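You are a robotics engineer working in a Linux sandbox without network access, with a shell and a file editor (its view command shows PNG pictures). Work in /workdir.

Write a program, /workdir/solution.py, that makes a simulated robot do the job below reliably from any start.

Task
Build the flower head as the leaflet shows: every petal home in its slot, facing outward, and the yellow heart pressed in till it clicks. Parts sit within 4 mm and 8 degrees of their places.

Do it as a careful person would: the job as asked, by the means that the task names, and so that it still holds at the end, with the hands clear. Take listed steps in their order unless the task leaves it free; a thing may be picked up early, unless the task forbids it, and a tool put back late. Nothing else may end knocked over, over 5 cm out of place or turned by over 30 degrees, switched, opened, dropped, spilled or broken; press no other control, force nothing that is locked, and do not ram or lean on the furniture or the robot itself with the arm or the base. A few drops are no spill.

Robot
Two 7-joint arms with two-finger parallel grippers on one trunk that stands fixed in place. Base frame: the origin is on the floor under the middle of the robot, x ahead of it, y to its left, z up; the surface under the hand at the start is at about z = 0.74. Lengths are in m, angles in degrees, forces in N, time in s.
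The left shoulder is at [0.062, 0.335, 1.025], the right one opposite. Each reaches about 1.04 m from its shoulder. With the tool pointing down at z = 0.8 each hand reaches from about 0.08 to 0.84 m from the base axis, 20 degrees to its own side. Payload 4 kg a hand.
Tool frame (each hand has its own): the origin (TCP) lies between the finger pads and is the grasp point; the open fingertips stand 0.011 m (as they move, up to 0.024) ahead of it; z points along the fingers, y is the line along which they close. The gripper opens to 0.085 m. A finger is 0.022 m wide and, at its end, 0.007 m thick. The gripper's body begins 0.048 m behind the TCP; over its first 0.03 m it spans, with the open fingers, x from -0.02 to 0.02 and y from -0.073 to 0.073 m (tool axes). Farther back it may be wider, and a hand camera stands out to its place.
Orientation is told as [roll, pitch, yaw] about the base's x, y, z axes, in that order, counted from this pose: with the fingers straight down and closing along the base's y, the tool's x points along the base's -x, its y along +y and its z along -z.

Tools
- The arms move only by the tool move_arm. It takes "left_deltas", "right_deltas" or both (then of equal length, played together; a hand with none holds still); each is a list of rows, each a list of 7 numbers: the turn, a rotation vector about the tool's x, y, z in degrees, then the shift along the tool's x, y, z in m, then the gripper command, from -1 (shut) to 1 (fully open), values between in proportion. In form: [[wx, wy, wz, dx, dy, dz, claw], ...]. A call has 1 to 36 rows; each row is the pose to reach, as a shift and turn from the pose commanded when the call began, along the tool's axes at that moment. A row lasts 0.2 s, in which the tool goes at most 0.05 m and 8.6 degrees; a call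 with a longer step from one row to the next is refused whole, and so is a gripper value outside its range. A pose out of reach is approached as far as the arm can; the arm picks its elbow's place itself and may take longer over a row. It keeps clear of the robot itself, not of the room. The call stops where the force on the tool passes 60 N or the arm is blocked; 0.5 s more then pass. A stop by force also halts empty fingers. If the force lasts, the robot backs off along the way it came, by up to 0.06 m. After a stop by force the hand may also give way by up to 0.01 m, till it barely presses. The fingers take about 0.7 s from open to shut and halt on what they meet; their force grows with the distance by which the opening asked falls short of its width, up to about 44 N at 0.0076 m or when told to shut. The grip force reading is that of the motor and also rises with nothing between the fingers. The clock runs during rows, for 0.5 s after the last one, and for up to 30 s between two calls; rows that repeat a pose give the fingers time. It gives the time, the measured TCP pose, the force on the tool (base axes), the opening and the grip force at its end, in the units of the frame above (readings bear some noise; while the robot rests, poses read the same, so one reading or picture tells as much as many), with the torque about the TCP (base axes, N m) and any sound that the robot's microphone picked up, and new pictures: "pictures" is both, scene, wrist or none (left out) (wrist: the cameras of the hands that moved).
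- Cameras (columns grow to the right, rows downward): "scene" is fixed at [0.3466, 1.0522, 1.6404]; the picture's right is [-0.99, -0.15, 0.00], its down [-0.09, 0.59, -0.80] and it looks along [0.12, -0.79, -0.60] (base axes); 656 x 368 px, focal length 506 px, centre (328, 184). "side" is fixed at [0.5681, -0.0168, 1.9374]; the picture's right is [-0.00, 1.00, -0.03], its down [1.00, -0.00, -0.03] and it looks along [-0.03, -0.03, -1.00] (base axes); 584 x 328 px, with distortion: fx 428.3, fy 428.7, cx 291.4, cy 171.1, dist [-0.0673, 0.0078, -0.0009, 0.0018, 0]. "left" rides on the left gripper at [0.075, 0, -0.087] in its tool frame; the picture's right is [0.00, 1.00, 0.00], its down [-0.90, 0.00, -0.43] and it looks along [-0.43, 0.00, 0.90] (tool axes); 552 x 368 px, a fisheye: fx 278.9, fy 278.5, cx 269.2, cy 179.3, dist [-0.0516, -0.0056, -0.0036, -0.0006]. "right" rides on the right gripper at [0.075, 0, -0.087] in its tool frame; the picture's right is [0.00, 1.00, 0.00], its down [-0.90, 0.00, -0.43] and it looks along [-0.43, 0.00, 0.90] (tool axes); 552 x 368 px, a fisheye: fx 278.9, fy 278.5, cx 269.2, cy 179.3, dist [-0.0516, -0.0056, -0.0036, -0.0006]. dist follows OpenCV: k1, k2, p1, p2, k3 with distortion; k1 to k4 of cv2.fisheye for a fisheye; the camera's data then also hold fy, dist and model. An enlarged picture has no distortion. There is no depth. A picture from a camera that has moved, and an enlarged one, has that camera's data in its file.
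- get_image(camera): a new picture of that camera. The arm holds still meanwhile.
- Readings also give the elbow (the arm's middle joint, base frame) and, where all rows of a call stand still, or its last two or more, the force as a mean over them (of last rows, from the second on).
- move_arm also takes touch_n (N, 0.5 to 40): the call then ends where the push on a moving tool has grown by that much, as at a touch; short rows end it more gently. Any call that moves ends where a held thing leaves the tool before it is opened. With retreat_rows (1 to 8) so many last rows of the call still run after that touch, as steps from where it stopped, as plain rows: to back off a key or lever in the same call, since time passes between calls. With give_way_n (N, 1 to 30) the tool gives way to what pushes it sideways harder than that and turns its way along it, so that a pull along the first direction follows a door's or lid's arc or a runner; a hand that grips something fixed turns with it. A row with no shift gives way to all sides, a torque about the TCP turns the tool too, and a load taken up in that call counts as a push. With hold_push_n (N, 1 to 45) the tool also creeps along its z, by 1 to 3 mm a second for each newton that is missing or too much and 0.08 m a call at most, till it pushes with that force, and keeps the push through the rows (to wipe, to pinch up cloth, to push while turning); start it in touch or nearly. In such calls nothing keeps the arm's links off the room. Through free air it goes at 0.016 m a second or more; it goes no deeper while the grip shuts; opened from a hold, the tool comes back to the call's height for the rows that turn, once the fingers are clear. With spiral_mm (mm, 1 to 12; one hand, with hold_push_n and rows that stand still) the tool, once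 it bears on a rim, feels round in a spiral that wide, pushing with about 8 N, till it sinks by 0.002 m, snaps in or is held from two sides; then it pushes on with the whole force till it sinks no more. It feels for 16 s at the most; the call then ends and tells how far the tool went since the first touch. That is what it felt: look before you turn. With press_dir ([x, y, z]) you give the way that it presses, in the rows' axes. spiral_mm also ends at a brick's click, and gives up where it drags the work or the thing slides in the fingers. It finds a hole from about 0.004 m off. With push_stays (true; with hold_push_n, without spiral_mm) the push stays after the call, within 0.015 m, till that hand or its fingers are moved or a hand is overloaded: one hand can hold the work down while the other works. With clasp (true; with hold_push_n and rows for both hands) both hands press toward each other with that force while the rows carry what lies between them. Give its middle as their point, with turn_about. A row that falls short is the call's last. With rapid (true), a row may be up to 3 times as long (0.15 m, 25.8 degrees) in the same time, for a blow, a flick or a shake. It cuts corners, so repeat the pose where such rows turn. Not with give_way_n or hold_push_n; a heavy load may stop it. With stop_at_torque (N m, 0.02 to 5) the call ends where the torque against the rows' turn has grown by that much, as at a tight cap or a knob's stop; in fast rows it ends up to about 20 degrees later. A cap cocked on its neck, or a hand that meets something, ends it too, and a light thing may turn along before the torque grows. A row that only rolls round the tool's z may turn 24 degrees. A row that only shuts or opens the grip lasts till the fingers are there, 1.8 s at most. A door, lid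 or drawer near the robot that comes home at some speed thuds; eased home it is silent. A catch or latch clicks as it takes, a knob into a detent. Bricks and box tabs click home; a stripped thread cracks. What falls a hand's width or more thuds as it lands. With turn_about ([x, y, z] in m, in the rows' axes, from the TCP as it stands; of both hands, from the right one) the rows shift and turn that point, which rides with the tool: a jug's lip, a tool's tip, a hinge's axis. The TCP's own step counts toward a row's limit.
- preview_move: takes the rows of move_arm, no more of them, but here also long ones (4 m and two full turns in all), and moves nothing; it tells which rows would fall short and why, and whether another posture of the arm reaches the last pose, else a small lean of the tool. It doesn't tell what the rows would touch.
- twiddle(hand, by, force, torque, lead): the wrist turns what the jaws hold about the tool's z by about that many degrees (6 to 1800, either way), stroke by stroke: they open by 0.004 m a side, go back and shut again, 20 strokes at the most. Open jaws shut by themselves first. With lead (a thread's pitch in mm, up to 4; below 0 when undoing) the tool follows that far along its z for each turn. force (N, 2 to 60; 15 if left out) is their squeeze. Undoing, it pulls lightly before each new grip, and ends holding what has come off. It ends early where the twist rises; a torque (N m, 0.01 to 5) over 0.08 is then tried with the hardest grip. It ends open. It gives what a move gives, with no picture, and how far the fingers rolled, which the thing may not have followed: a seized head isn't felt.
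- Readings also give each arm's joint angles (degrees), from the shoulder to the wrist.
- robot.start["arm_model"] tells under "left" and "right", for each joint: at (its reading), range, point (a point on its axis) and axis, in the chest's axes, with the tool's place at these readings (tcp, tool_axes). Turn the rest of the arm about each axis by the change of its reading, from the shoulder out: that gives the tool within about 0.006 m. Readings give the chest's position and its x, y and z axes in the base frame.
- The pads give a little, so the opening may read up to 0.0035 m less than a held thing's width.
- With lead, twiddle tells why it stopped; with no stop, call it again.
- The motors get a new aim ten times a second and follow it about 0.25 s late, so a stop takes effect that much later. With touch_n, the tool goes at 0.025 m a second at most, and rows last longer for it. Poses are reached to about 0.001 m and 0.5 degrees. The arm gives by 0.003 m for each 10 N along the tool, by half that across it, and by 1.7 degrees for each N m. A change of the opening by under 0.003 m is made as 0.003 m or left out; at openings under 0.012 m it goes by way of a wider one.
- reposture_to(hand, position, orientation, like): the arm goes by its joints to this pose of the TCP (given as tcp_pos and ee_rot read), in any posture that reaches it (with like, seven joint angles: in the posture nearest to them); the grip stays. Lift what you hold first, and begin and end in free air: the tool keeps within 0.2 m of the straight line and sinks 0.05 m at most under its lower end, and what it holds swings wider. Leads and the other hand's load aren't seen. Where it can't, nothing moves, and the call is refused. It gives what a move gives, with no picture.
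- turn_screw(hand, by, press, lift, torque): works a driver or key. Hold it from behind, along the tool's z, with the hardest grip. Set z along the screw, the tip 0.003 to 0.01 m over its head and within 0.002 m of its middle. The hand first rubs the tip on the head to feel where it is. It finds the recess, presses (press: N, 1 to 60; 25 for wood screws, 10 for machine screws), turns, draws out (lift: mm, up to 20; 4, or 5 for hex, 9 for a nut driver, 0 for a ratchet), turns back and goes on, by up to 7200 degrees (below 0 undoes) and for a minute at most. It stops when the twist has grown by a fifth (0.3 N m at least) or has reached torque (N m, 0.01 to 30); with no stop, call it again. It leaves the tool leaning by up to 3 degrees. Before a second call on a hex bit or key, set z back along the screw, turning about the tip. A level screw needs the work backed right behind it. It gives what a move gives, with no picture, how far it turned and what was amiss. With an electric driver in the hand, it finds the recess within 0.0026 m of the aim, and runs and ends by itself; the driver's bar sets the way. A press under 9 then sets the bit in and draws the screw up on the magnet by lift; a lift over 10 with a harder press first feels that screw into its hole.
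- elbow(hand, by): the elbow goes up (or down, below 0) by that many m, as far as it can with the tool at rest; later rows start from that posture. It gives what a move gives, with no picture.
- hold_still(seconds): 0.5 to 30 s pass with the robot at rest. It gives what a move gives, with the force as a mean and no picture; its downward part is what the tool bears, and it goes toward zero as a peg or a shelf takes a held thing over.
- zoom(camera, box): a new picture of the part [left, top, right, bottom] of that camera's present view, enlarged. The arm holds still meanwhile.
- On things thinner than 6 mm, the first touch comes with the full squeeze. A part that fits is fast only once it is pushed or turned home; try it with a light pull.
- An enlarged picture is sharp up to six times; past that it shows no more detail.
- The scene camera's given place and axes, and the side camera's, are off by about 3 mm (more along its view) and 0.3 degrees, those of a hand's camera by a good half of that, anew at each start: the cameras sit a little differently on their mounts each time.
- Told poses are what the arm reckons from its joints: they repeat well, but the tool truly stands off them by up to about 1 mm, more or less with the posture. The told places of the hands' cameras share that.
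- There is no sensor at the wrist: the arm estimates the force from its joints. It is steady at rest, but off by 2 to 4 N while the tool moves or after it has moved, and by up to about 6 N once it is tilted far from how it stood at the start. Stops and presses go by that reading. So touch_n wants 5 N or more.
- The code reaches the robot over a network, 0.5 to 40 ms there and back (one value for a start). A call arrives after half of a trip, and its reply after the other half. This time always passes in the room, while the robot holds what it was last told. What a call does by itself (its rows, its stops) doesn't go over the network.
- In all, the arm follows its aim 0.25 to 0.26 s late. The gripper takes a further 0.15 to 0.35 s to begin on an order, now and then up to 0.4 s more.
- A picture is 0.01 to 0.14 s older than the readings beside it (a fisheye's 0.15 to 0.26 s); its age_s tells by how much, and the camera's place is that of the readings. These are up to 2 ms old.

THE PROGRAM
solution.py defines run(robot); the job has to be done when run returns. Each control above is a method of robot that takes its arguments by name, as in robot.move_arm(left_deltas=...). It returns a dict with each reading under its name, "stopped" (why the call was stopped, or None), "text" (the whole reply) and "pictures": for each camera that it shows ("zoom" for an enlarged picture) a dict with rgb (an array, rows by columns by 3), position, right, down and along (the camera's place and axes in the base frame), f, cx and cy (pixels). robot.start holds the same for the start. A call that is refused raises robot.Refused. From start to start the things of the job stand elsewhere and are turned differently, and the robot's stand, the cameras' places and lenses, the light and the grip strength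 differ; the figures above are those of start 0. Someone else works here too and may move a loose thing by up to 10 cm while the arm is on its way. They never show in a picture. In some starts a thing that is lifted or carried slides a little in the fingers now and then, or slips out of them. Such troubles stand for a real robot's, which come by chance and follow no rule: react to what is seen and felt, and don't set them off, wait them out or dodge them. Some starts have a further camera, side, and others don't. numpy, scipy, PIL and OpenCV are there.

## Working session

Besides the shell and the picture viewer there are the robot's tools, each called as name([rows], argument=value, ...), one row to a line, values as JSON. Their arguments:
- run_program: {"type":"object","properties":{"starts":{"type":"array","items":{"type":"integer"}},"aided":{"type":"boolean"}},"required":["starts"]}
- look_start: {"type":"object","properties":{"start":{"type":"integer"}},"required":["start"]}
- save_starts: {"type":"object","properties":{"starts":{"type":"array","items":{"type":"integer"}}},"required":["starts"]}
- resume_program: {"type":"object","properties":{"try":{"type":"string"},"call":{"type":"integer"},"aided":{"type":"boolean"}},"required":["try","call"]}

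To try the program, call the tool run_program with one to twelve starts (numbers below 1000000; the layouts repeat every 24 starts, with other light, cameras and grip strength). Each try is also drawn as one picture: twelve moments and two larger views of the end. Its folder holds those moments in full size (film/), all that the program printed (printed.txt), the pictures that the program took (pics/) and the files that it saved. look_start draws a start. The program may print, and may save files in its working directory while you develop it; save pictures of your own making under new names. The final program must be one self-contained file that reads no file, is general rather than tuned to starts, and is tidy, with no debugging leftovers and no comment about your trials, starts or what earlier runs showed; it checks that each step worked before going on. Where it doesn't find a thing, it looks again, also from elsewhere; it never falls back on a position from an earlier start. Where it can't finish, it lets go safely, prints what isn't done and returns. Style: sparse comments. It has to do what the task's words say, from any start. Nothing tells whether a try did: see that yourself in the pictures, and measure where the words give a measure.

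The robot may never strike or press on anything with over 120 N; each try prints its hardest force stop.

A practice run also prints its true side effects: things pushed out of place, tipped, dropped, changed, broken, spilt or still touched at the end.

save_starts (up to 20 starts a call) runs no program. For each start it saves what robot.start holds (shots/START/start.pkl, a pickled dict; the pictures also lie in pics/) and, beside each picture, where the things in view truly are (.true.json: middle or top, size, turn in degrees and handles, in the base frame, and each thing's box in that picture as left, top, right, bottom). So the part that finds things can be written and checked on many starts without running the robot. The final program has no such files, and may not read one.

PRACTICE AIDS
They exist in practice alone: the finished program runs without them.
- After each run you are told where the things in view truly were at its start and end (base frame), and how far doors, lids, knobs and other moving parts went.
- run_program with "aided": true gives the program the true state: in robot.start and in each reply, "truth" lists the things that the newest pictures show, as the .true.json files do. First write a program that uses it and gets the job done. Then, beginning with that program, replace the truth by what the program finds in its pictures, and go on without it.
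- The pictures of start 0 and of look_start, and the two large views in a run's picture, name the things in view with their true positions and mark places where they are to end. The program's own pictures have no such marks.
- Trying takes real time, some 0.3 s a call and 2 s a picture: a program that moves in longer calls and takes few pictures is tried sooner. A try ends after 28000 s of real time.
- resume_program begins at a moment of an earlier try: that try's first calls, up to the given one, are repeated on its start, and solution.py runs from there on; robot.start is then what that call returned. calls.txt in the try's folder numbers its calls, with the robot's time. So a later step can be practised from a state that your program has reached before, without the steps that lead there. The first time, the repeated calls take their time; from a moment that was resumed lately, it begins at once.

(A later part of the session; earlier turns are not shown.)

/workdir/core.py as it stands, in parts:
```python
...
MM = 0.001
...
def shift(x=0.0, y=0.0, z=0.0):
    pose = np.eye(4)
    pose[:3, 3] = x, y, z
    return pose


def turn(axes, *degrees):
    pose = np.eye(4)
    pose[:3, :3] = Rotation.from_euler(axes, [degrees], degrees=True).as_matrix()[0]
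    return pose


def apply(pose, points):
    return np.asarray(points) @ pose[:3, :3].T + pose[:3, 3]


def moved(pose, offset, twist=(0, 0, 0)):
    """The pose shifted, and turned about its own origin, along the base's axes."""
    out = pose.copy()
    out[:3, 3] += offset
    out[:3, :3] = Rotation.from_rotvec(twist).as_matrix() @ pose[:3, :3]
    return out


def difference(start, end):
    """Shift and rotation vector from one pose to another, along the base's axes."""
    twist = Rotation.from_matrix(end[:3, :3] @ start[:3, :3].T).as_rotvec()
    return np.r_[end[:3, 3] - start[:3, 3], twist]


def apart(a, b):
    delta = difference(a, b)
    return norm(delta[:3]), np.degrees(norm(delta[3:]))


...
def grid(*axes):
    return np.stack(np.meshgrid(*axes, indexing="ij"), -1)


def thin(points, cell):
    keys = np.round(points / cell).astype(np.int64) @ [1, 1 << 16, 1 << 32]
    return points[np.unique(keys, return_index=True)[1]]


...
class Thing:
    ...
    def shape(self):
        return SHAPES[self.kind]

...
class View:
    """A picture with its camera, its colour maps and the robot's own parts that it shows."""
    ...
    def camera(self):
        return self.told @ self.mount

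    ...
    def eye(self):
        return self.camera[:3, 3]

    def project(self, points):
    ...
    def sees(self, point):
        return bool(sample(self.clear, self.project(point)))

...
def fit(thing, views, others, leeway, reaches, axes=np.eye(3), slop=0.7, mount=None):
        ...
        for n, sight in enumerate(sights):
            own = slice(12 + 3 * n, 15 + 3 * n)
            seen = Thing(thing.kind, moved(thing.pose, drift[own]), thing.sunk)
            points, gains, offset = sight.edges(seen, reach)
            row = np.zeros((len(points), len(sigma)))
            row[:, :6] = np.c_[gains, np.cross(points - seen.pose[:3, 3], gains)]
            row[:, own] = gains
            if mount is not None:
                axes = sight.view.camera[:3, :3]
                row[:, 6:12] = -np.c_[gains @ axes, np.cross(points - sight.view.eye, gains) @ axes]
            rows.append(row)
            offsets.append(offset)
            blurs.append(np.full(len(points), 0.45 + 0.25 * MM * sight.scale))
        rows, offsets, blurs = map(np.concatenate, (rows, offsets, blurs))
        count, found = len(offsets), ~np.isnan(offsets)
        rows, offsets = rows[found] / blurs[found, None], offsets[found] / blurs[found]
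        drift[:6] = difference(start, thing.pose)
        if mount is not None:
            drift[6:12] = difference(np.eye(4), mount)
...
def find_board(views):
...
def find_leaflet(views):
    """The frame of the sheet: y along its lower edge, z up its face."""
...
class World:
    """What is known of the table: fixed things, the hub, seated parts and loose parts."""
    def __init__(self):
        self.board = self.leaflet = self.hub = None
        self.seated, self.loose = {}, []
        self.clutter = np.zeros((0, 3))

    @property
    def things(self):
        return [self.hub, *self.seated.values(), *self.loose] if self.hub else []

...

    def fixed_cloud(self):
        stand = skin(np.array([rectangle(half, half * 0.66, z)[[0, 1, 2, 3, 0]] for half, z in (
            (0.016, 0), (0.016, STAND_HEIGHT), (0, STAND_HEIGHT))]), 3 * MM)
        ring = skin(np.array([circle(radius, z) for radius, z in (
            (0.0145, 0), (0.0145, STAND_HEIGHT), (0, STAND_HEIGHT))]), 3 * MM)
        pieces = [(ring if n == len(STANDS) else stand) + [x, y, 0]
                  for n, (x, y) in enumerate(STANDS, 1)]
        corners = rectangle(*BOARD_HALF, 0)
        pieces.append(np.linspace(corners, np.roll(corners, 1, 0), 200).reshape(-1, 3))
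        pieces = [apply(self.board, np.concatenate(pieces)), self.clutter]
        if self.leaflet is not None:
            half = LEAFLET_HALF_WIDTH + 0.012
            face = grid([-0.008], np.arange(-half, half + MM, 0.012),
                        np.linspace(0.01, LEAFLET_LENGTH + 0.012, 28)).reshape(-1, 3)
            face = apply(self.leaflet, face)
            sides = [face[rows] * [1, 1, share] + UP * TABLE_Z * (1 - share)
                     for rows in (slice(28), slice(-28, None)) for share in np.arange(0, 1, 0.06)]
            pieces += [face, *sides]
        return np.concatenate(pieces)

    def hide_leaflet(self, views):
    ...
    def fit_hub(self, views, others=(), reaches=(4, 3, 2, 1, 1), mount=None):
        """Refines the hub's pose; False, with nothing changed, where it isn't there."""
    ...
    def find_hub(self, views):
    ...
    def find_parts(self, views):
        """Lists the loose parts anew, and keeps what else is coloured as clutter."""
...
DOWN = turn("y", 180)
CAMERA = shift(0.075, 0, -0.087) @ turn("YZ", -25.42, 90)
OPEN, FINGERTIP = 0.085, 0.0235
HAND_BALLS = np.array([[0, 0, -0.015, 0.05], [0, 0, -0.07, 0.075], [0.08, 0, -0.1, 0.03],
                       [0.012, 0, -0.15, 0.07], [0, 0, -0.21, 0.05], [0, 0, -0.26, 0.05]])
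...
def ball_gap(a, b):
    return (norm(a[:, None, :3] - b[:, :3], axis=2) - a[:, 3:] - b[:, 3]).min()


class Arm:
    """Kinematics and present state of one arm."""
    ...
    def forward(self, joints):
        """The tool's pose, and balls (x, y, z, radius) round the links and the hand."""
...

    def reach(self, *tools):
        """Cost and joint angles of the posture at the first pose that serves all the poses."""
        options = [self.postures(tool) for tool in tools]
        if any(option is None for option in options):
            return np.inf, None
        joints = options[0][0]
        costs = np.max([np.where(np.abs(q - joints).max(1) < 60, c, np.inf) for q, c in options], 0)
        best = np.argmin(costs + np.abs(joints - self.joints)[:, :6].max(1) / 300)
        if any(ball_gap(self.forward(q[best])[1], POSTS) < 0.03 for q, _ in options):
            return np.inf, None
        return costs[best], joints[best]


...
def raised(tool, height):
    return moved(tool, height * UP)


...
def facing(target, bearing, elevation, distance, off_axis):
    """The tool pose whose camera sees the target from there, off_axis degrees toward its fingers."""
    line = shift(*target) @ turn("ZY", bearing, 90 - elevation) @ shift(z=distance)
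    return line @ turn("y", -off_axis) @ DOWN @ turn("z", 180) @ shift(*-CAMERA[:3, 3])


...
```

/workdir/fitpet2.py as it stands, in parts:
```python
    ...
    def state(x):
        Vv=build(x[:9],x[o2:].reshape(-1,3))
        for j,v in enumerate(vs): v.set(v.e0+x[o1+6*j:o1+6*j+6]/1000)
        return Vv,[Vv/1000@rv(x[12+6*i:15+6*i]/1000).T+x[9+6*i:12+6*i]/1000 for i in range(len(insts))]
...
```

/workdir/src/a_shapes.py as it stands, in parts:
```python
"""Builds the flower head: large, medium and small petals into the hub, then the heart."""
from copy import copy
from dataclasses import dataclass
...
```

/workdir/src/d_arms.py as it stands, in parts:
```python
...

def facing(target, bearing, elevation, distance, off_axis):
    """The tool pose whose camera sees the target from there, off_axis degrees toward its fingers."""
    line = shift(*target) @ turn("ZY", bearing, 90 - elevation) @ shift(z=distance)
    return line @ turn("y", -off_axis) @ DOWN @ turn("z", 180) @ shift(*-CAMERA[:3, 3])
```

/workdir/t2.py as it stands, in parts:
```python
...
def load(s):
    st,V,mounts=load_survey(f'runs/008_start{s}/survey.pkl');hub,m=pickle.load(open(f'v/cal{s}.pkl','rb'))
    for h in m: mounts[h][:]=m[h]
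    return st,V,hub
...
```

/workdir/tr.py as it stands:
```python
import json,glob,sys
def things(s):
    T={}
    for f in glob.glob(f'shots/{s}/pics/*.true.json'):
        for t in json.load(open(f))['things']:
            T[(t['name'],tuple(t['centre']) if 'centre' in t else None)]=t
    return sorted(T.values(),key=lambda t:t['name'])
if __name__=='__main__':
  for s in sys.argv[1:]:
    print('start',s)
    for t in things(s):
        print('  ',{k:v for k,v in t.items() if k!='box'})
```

```bash
cd /workdir && python3 - <<'E'
import re
p='src/b_vision.py';s=open(p).read()
s=s.replace("""                axes = sight.view.camera[:3, :3]
                row[:, 6:12] = -np.c_[gains @ axes, np.cross(points - sight.view.eye, gains) @ axes]
""","""                frame, rays = sight.view.camera[:3, :3], points - sight.view.eye
                row[:, 6:12] = -np.c_[gains @ frame, np.cross(rays, gains) @ frame]
""")
open(p,'w').write(s)
p='src/d_arms.py';s=open(p).read()
s=s.replace('''    def reach(self, *tools):''','''    def nearest(self, tool, joints):
        """The posture for that pose that lies nearest to those joint angles."""
        options = self.postures(tool)
        if options is None or options[1].min() == np.inf:
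            return None
        return options[0][np.argmin(options[1] + np.abs(options[0] - joints).max(1) / 10)]

    def body(self, joints):
        """Balls round the arm and what it holds."""
        tool, balls = self.forward(joints)
        if self.held is None:
            return balls
        return np.r_[balls, [[*apply(tool @ self.in_hand, self.held.shape.middle), 0.055]]]

    def reach(self, *tools):''')
open(p,'w').write(s)
p='src/c_world.py';s=open(p).read()
s=s.replace('''        self.clutter = np.zeros((0, 3))

''','''        room = grid(np.arange(0.2, 1, 0.02), np.arange(-0.8, 0.8, 0.02), np.arange(0.86, 1.01, 0.02))
        self.clutter = room[room[..., 2] < 0.87 + (room[..., 0] - 0.62).clip(0)]

''',1)
s=s.replace('''    def fixed_cloud(self):
''','''    def fixed_cloud(self):
        if self.board is None:
            return self.clutter
''',1)
open(p,'w').write(s)
E
cat > src/f_rig.py <<'E'
# ---------------------------------------------------------------- moving and looking

TRAVEL_LEVELS = (0.93, 1.0, 1.06, 1.12)


class Setback(Exception):
    """A step didn't go as planned, so the table has to be looked at anew."""


def upright(x, y, z, lean=0, bearing=0):
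    """A tool pose with the camera on the far side and the fingers leaning forward."""
    return shift(x, y, z) @ turn("ZYZ", bearing, -lean, 180) @ DOWN


def at_least(tool, level):
    return raised(tool, max(0, level - tool[2, 3]))


class Rig:
    """The robot's moves and pictures, with the state of its arms kept up to date."""

    def __init__(self, robot):
        self.robot, self.world = robot, World()
        self.arms = [Arm(name, robot.start) for name in ("left", "right")]
        self.reply = robot.start

    def partner(self, arm):
        return self.arms[arm is self.arms[0]]

    def read(self, arm, reply, aim):
        self.reply = reply
        for each in self.arms:
            each.read(reply)
        arm.aim = arm.tool if reply["stopped"] else aim
        if arm.held and arm.opening == 0 and arm.width < 4 * MM:
            arm.held = None
            raise Setback("a part slipped out of the fingers")
        return reply["stopped"]

    def move(self, arm, *goals, step=0.04, rest=0, **options):
        """Goes straight from goal to goal; tells why it was stopped, if it was."""
        poses = []
        for start, goal in zip((arm.aim, *goals), goals):
            delta = difference(start, goal)
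            count = int(max(norm(delta[:3]) / step, np.degrees(norm(delta[3:])) / 7) + 1)
            poses += [moved(start, *np.split(delta * (n + 1) / count, 2)) for n in range(count)]
        poses += poses[-1:] * rest
        for first in range(0, len(poses), 24):
            chunk = poses[first:first + 24]
            deltas = [difference(np.eye(4), inv(arm.aim) @ pose) for pose in chunk]
            rows = [[*np.degrees(d[3:]).tolist(), *d[:3].tolist(), 2 * arm.opening / OPEN - 1]
                    for d in deltas]
            reply = self.robot.move_arm(**{f"{arm.name}_deltas": rows}, **options)
            if self.read(arm, reply, chunk[-1]):
                return reply["stopped"]
        return None

    def glide(self, arm, *goals, **options):
        """A move through free air, which has to arrive."""
        stopped = self.move(arm, *goals, **options)
        distance, angle = apart(arm.tool, goals[-1])
        if stopped or distance > 6 * MM or angle > 4:
            raise Setback(f"the {arm.name} hand didn't arrive: {stopped or 'out of reach'}")

    def fingers(self, arm, opening):
        arm.opening = float(opening)
        self.move(arm, arm.aim)

    def look(self, arm, points=None):
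        """A picture from that hand's camera, enlarged round the points if any are given."""
        if points is None:
            picture = self.robot.get_image(camera=arm.name)["pictures"][arm.name]
        else:
            axes = dict(zip(("right", "down", "along", "position"), (arm.tool @ CAMERA)[:3].T))
            lens = View({**arm.lens, **axes}, arm.mount)
            pixels, limits = lens.project(points), np.array(lens.size[::-1])
            size = np.clip(np.ptp(pixels, axis=0).max() + 24, 92, limits.min())
            corner = np.clip((pixels.min(0) + pixels.max(0) - size) / 2, 0, limits - size)
            box = np.r_[corner, corner + size].tolist()
            picture = self.robot.zoom(camera=arm.name, box=box)["pictures"]["zoom"]
        partner = self.partner(arm)
        links = partner.forward(partner.joints)[1][:-len(HAND_BALLS), :3]
        return View(picture, arm.mount, [(a.tool, round(a.width, 3)) for a in self.arms], links)

    def obstacles(self):
        clouds = [self.world.fixed_cloud(), *(thing.cloud for thing in self.world.things)]
        return cKDTree(thin(np.concatenate(clouds), 0.008))

    def routes(self, arm, goal, then):
        """Lists of poses with postures: straight up, across by the joints, to above the goal."""
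        for detour, level in product((False, True), TRAVEL_LEVELS):
            up, over = at_least(arm.aim, level), at_least(goal, level)
            if arm.postures(up) is None:
                up = arm.aim
            if arm.reach(over, goal, *then)[1] is None:
                over = goal
            first = arm.joints if up is arm.aim else arm.nearest(up, arm.joints)
            route = [(up, first), (over, arm.reach(over, goal, *then)[1])]
            for n, (pose, joints) in enumerate(route[:] if detour else (), 1):
                home = moved(pose, np.array([0.4, 0.27 * arm.side, level + 0.03]) - pose[:3, 3])
                route.insert(n, (home, None if joints is None else arm.nearest(home, joints)))
            if all(joints is not None for _, joints in route):
                yield route

    def travel(self, arm, goal, *then, patient=True):
        """Brings the tool to the goal in a posture that also suits the poses after it."""
        partner, obstacles = self.partner(arm), self.obstacles()
        for attempt in range(1 + patient):
            if attempt:
                self.park(partner)
            avoid = partner.body(partner.joints)
            for route in self.routes(arm, goal, then):
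                postures = np.array([joints for _, joints in route])
                way = [arm.body(q) for a, b in zip(postures, postures[1:])
                       for q in np.linspace(a, b, int(np.abs(b - a).max() / 4) + 2)]
                work = [arm.body(arm.nearest(pose, postures[-1])) for pose in (goal, *then)]
                way, work = np.concatenate(way), np.concatenate(work)
                if ball_gap(np.r_[way, work], avoid) < 0.025:
                    if patient and not attempt:
                        break
                elif ((obstacles.query(way[:, :3])[0] - way[:, 3]).min() > 0.012
                      and self.follow(arm, route)):
                    return self.glide(arm, goal, rest=1)
        raise Setback(f"no way for the {arm.name} hand")

    def follow(self, arm, route):
        if route[0][0] is not arm.aim and apart(route[0][0], arm.aim)[0] > 5 * MM:
            self.glide(arm, route[0][0])
        for pose, joints in route[1:]:
            angles = Rotation.from_matrix((pose @ DOWN)[:3, :3]).as_euler("xyz", degrees=True)
            try:
                reply = self.robot.reposture_to(hand=arm.name, position=pose[:3, 3].tolist(),
                                                orientation=angles.tolist(), like=joints.tolist())
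            except self.robot.Refused:
                return False
            if self.read(arm, reply, pose):
                raise Setback(f"the {arm.name} hand was stopped: {reply['stopped']}")
        return True

    def park(self, arm):
        place = upright(0.25, 0.56 * arm.side, 1.08, 0, 40 * arm.side)
        if apart(arm.aim, place)[0] > 0.01:
            self.travel(arm, place, patient=False)


E
cat > src/g_job.py <<'E'
# ---------------------------------------------------------------- the job

OUTLOOKS = ((0.34, 0.08, 1.05, 12), (0.47, 0.10, 1.06, 38), (0.58, 0.30, 1.07, 32),
            (0.50, 0.46, 1.06, 28), (0.32, 0.44, 1.04, 10), (0.30, 0.27, 1.04, 8))


class Job(Rig):
    def __init__(self, robot):
        super().__init__(robot)
        self.surveys = 0

    def survey_views(self):
        """Pictures from over the whole table, from a little elsewhere each time."""
        views, n = [], self.surveys
        self.surveys += 1
        for arm in self.arms:
            self.park(self.partner(arm))
            if not arm.held and arm.opening != OPEN:
                arm.opening = OPEN
            for x, y, z, lean in OUTLOOKS:
                pose = upright(x + 0.02 * np.sin(2 * n), (y + 0.04 * np.sin(3 * n)) * arm.side, z,
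                               lean, 20 * np.sin(1.3 * n))
                self.travel(arm, pose)
                views.append(self.look(arm))
        return views

    def calibrate(self, views):
        """Finds from the hub how each hand's camera sits on its mount."""
        world = self.world
        for arm in self.arms[::-1]:
            own = [v for v in views if v.mount is arm.mount and v.sees(world.hub.middle)]
            for bearing in (100, 0, -100):
                self.travel(arm, facing(world.hub.middle, bearing * arm.side, 70, 0.25, 18))
                own.append(self.look(arm, world.hub.cloud))
            world.fit_hub(own, mount=arm.mount)

    def survey(self):
        world, views = self.world, self.survey_views()
        world.board, world.leaflet = find_board(views), find_leaflet(views)
        world.hide_leaflet(views)
        world.find_hub(views)
        self.calibrate(views)
        world.find_parts(views)
        self.views = views


def run(robot):
    job = Job(robot)
    job.survey()
    return job
E
cat > devtail.py <<'E'


# ======== development wrapper (not part of the final program)
import pickle, time, traceback, os


def _pack(reply):
    if not isinstance(reply, dict):
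        return reply
    out = dict(reply)
    if out.get("pictures"):
        out["pictures"] = {k: {**p, "rgb": cv2.imencode(".png", p["rgb"])[1]} for k, p in out["pictures"].items()}
    return out


class _Recorder:
    def __init__(self, robot):
        self.robot, self.start, self.Refused = robot, robot.start, robot.Refused
        self.file = open("log.pkl", "wb")
        self.n = 0
        self.last = robot.start
        pickle.dump(("start", {}, _pack(robot.start)), self.file)

    def __getattr__(self, name):
        def call(**kw):
            try:
                reply = getattr(self.robot, name)(**kw)
            except self.Refused as e:
                pickle.dump((name, kw, str(e)), self.file); self.file.flush()
                raise
            self.n += 1
            self.last = reply
            pickle.dump((name, kw, _pack(reply)), self.file); self.file.flush()
            return reply
        return call


_run = run


def run(robot):
    rec = _Recorder(robot)
    try:
        _run(rec)
    except Exception:
        traceback.print_exc()
    print("cpu", round(time.process_time()), "calls", rec.n)
E
cat > build.sh <<'E'
#!/bin/sh
cd /workdir && cat src/*.py > core.py && if [ "$1" = final ]; then cp core.py solution.py; else cat core.py devtail.py > solution.py; fi
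python3 -m py_compile solution.py
E
chmod +x build.sh
cat >> dev.py <<'E'
def load_log(path):
    L=[];f=open(path,'rb')
    while True:
        try: L.append(pickle.load(f))
        except Exception: break
    return L
def unpack(r):
    if not isinstance(r,dict) or not r.get('pictures'): return r
    r=dict(r);r['pictures']={k:{**p,'rgb':cv2.imdecode(p['rgb'],1)} for k,p in r['pictures'].items()};return r
class Diverged(BaseException): pass
class Replay:
    class Refused(Exception): pass
    def __init__(s,run,strict=True,stop=None):
        s.log=load_log(f'/workdir/runs/{run}/log.pkl');s.start=unpack(s.log[0][2]);s.n=0;s.last=s.start;s.stop=stop;s.strict=strict
    def __getattr__(s,name):
        def call(**kw):
            s.n+=1
            if s.n>=len(s.log) or s.n==s.stop: raise Diverged('end')
            n,k,r=s.log[s.n]
            if n!=name: raise Diverged(f'{s.n}: {name} instead of {n}')
            if isinstance(r,str): raise s.Refused(r)
            s.last=unpack(r);return s.last
        return call
class Fake:
    """kinematic stand-in without pictures"""
    class Refused(Exception): pass
    def __init__(s,start):
        s.start=start;s.state=dict(start);s.arms={h:Arm(h,start) for h in('left','right')};s.t=0;s.trace=[]
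    def put(s,h,T,q):
        s.state=dict(s.state);s.state[h+'_tcp_pos']=T[:3,3].tolist();s.state[h+'_ee_rot']=Rotation.from_matrix((T@DOWN)[:3,:3]).as_euler('xyz',degrees=True).tolist();s.state[h+'_joint angles']=list(q);s.arms[h].read(s.state);return s.state
    def move_arm(s,**kw):
        h='left' if 'left_deltas' in kw else 'right';r=np.array(kw[h+'_deltas'][-1]);a=s.arms[h]
        T=a.tool@moved(np.eye(4),r[3:6],np.radians(r[:3]));s.t+=0.5+0.2*len(kw[h+'_deltas']);s.trace.append(('move',h,T[:3,3]));return s.put(h,T,a.nearest(T,a.joints))
    def reposture_to(s,hand,position,orientation,like):
        d=np.abs(np.array(like)-s.arms[hand].joints).max();s.t+=1+d/40;s.trace.append(('repo',hand,np.array(position),np.round(like),round(d)));return s.put(hand,shift(*position)@turn('xyz',*orientation)@DOWN,like)
    def get_image(s,camera): return {'pictures':{camera:s.start['pictures'][camera]}}
    def zoom(s,camera,box): return {'pictures':{'zoom':s.start['pictures'][camera]}}
E
cat > t6.py <<'E'
from dev import *
from tr import things
for s in range(12):
    st=pickle.load(open(f'shots/{s}/start.pkl','rb'));R=Fake(st);J=Job(R);t0=time.time()
    try:
        J.survey_views()
        c=[t for t in things(s) if 'hub' in t['name']][0]['centre'];hub=np.array([c[0],c[1],0.83])
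        for arm in J.arms[::-1]:
            for b in (100,0,-100): J.travel(arm,facing(hub,b*arm.side,70,0.25,18))
    except Setback as e: print('setback',e)
    print(s,round(R.t),len(R.trace),round(time.time()-t0,1))
    if s==0:
        for t in R.trace: print(t)
E
python3 t6.py
```

```text
0 87 42 0.3
('repo', 'right', array([ 0.25, -0.56,  1.08]), array([ 46., -18.,  75., 102.,  17.,  83., -14.]), 153)
('move', 'right', array([ 0.25, -0.56,  1.08]))
('repo', 'left', array([0.34, 0.08, 1.05]), array([-19.,  19., -89., 103.,  32.,  74., -77.]), 217)
('move', 'left', array([0.34, 0.08, 1.05]))
('repo', 'left', array([0.47, 0.1 , 1.06]), array([-20.,  21., -86., 112.,  64.,  64., -92.]), 32)
('move', 'left', array([0.47, 0.1 , 1.06]))
('repo', 'left', array([0.58, 0.3 , 1.07]), array([-48.,  17., -68., 102.,  35.,  44., -34.]), 58)
('move', 'left', array([0.58, 0.3 , 1.07]))
('repo', 'left', array([0.5 , 0.46, 1.06]), array([-93.,  20., -89., 107.,  22.,  46.,  -3.]), 45)
('move', 'left', array([0.5 , 0.46, 1.06]))
('repo', 'left', array([0.32, 0.44, 1.04]), array([-93., -16., -49., 117., -21.,  68.,  51.]), 55)
('move', 'left', array([0.32, 0.44, 1.04]))
('repo', 'left', array([0.3 , 0.27, 1.04]), array([-37., -19., -37., 119., -12.,  68.,   4.]), 56)
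('move', 'left', array([0.3 , 0.27, 1.04]))
('repo', 'left', array([0.25, 0.56, 1.08]), array([ 46., -18.,  75., 102.,  17.,  83., -14.]), 112)
('move', 'left', array([0.25, 0.56, 1.08]))
('repo', 'right', array([ 0.34, -0.08,  1.05]), array([-19.,  19., -89., 103.,  32.,  74., -77.]), 163)
('move', 'right', array([ 0.34, -0.08,  1.05]))
('repo', 'right', array([ 0.47, -0.1 ,  1.06]), array([-20.,  21., -86., 112.,  64.,  64., -92.]), 32)
('move', 'right', array([ 0.47, -0.1 ,  1.06]))
('repo', 'right', array([ 0.58, -0.3 ,  1.07]), array([-48.,  17., -68., 102.,  35.,  44., -34.]), 58)
('move', 'right', array([ 0.58, -0.3 ,  1.07]))
('repo', 'right', array([ 0.5 , -0.46,  1.06]), array([-93.,  20., -89., 107.,  22.,  46.,  -3.]), 45)
('move', 'right', array([ 0.5 , -0.46,  1.06]))
('repo', 'right', array([ 0.32, -0.44,  1.04]), array([-93., -16., -49., 117., -21.,  68.,  51.]), 55)
('move', 'right', array([ 0.32, -0.44,  1.04]))
('repo', 'right', array([ 0.3 , -0.27,  1.04]), array([-37., -19., -37., 119., -12.,  68.,   4.]), 56)
('move', 'right', array([ 0.3 , -0.27,  1.04]))
('repo', 'right', array([ 0.574, -0.057,  0.981]), array([  22.,   40.,  -10.,   62.,    5.,   78., -131.]), 135)
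('move', 'right', array([ 0.574, -0.057,  0.981]))
('repo', 'right', array([ 0.583, -0.05 ,  0.981]), array([ 28.,  44.,   0.,  54.,  -1.,  85., -28.]), 103)
('move', 'right', array([ 0.583, -0.05 ,  0.981]))
('repo', 'right', array([ 0.574, -0.043,  0.981]), array([30., 42.,  0., 57.,  2., 82., 70.]), 97)
('move', 'right', array([ 0.574, -0.043,  0.981]))
('repo', 'right', array([ 0.25, -0.56,  1.08]), array([ 46., -18.,  75., 102.,  17.,  83., -14.]), 83)
('move', 'right', array([ 0.25, -0.56,  1.08]))
('repo', 'left', array([ 0.574, -0.043,  0.981]), array([  38.,   48.,    9.,   45.,   -8.,   86., -132.]), 118)
('move', 'left', array([ 0.574, -0.043,  0.981]))
('repo', 'left', array([ 0.583, -0.05 ,  0.981]), array([ 35.,  54.,   0.,  32.,  -1.,  95., -36.]), 97)
('move', 'left', array([ 0.583, -0.05 ,  0.981]))
('repo', 'left', array([ 0.574, -0.057,  0.981]), array([38., 53.,  0., 36.,  2., 93., 62.]), 98)
('move', 'left', array([ 0.574, -0.057,  0.981]))
1 87 42 0.3
2 87 42 0.3
3 87 42 0.3
4 87 42 0.3
5 87 42 0.3
6 87 42 0.3
7 86 42 0.3
8 87 42 0.3
9 86 42 0.3
setback no way for the right hand
10 61 30 0.2
11 87 42 0.3
```

```bash
cd /workdir && python3 - <<'E'
p='src/d_arms.py';s=open(p).read()
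s=s.replace('''def facing(target, bearing, elevation, distance, off_axis):
    """The tool pose whose camera sees the target from there, off_axis degrees toward its fingers."""
    line = shift(*target) @ turn("ZY", bearing, 90 - elevation) @ shift(z=distance)
''','''def facing(target, bearing, elevation, distance, off_axis, spin=0):
    """The tool pose whose camera sees the target from there, off_axis degrees toward its fingers."""
    line = shift(*target) @ turn("ZYZ", bearing, 90 - elevation, spin) @ shift(z=distance)
''')
open(p,'w').write(s)
p='src/g_job.py';s=open(p).read()
s=s.replace('''            for bearing in (100, 0, -100):
                self.travel(arm, facing(world.hub.middle, bearing * arm.side, 70, 0.25, 18))
''','''            for spin in (80, 180, 280):
                self.travel(arm, facing(world.hub.middle, 165 * arm.side, 72, 0.25, 14,
                                        (spin + 15) * arm.side))
''')
open(p,'w').write(s)
p='t6.py';s=open(p).read()
s=s.replace("for b in (100,0,-100): J.travel(arm,facing(hub,b*arm.side,70,0.25,18))","for b in (80,180,280): J.travel(arm,facing(hub,165*arm.side,72,0.25,14,(b+15)*arm.side))").replace("if s==0:","if s==10:").replace("for t in R.trace:","for t in R.trace[28::2]:")
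open(p,'w').write(s)
E
python3 t6.py; ./build.sh
```

```text
0 89 42 0.3
1 91 43 0.3
setback no way for the right hand
2 63 32 0.2
3 89 42 0.2
4 89 42 0.3
5 90 43 0.3
6 91 43 0.3
7 89 42 0.3
8 89 42 0.3
9 90 42 0.2
10 89 42 0.2
('repo', 'right', array([ 0.595, -0.013,  0.969]), array([ 18.,  32., -12.,  82.,  -5.,  44.,  78.]), 74)
('repo', 'right', array([0.537, 0.039, 0.955]), array([ 48.,  29.,   0.,  94.,  35.,  36., -73.]), 151)
('repo', 'right', array([0.594, 0.089, 0.977]), array([  46.,   54.,    0.,   37.,   17.,   86., -148.]), 75)
('repo', 'right', array([ 0.25, -0.56,  1.08]), array([ 46., -18.,  75., 102.,  17.,  83., -14.]), 134)
('repo', 'left', array([0.595, 0.113, 0.969]), array([ 23.,  28.,  13.,  90., -29.,  47., 107.]), 121)
('repo', 'left', array([0.537, 0.061, 0.955]), array([ 50.,  22.,  17., 107.,  20.,  24., -54.]), 160)
('repo', 'left', array([0.594, 0.011, 0.977]), array([  39.,   42.,    0.,   61.,   17.,   73., -145.]), 92)
11 93 44 0.3
```

```bash
cd /workdir && python3 - <<'E'
p='src/g_job.py';s=open(p).read()
s=s.replace('''            for spin in (80, 180, 280):
                self.travel(arm, facing(world.hub.middle, 165 * arm.side, 72, 0.25, 14,
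                                        (spin + 15) * arm.side))
                own.append(self.look(arm, world.hub.cloud))
''','''            for spin in (75, 170, 265):
                with suppress(Setback):
                    self.travel(arm, facing(world.hub.middle, 165 * arm.side, 76, 0.27, 12,
                                            spin * arm.side))
                    own.append(self.look(arm, world.hub.cloud))
''')
open(p,'w').write(s)
p='src/a_shapes.py';s=open(p).read()
s=s.replace("from copy import copy","from contextlib import suppress\nfrom copy import copy")
open(p,'w').write(s)
p='t6.py';s=open(p).read()
s=s.replace("for b in (80,180,280): J.travel(arm,facing(hub,165*arm.side,72,0.25,14,(b+15)*arm.side))","for b in (75,170,265): J.travel(arm,facing(hub,165*arm.side,76,0.27,12,b*arm.side))").replace("s==10","s==20")
open(p,'w').write(s)
E
python3 t6.py; ./build.sh
```

```text
0 88 42 0.3
1 91 43 0.3
2 90 42 0.2
3 89 42 0.3
4 89 42 0.3
5 89 42 0.3
6 89 42 0.3
7 88 42 0.3
8 89 42 0.3
9 90 42 0.2
10 89 42 0.2
11 90 42 0.2
```

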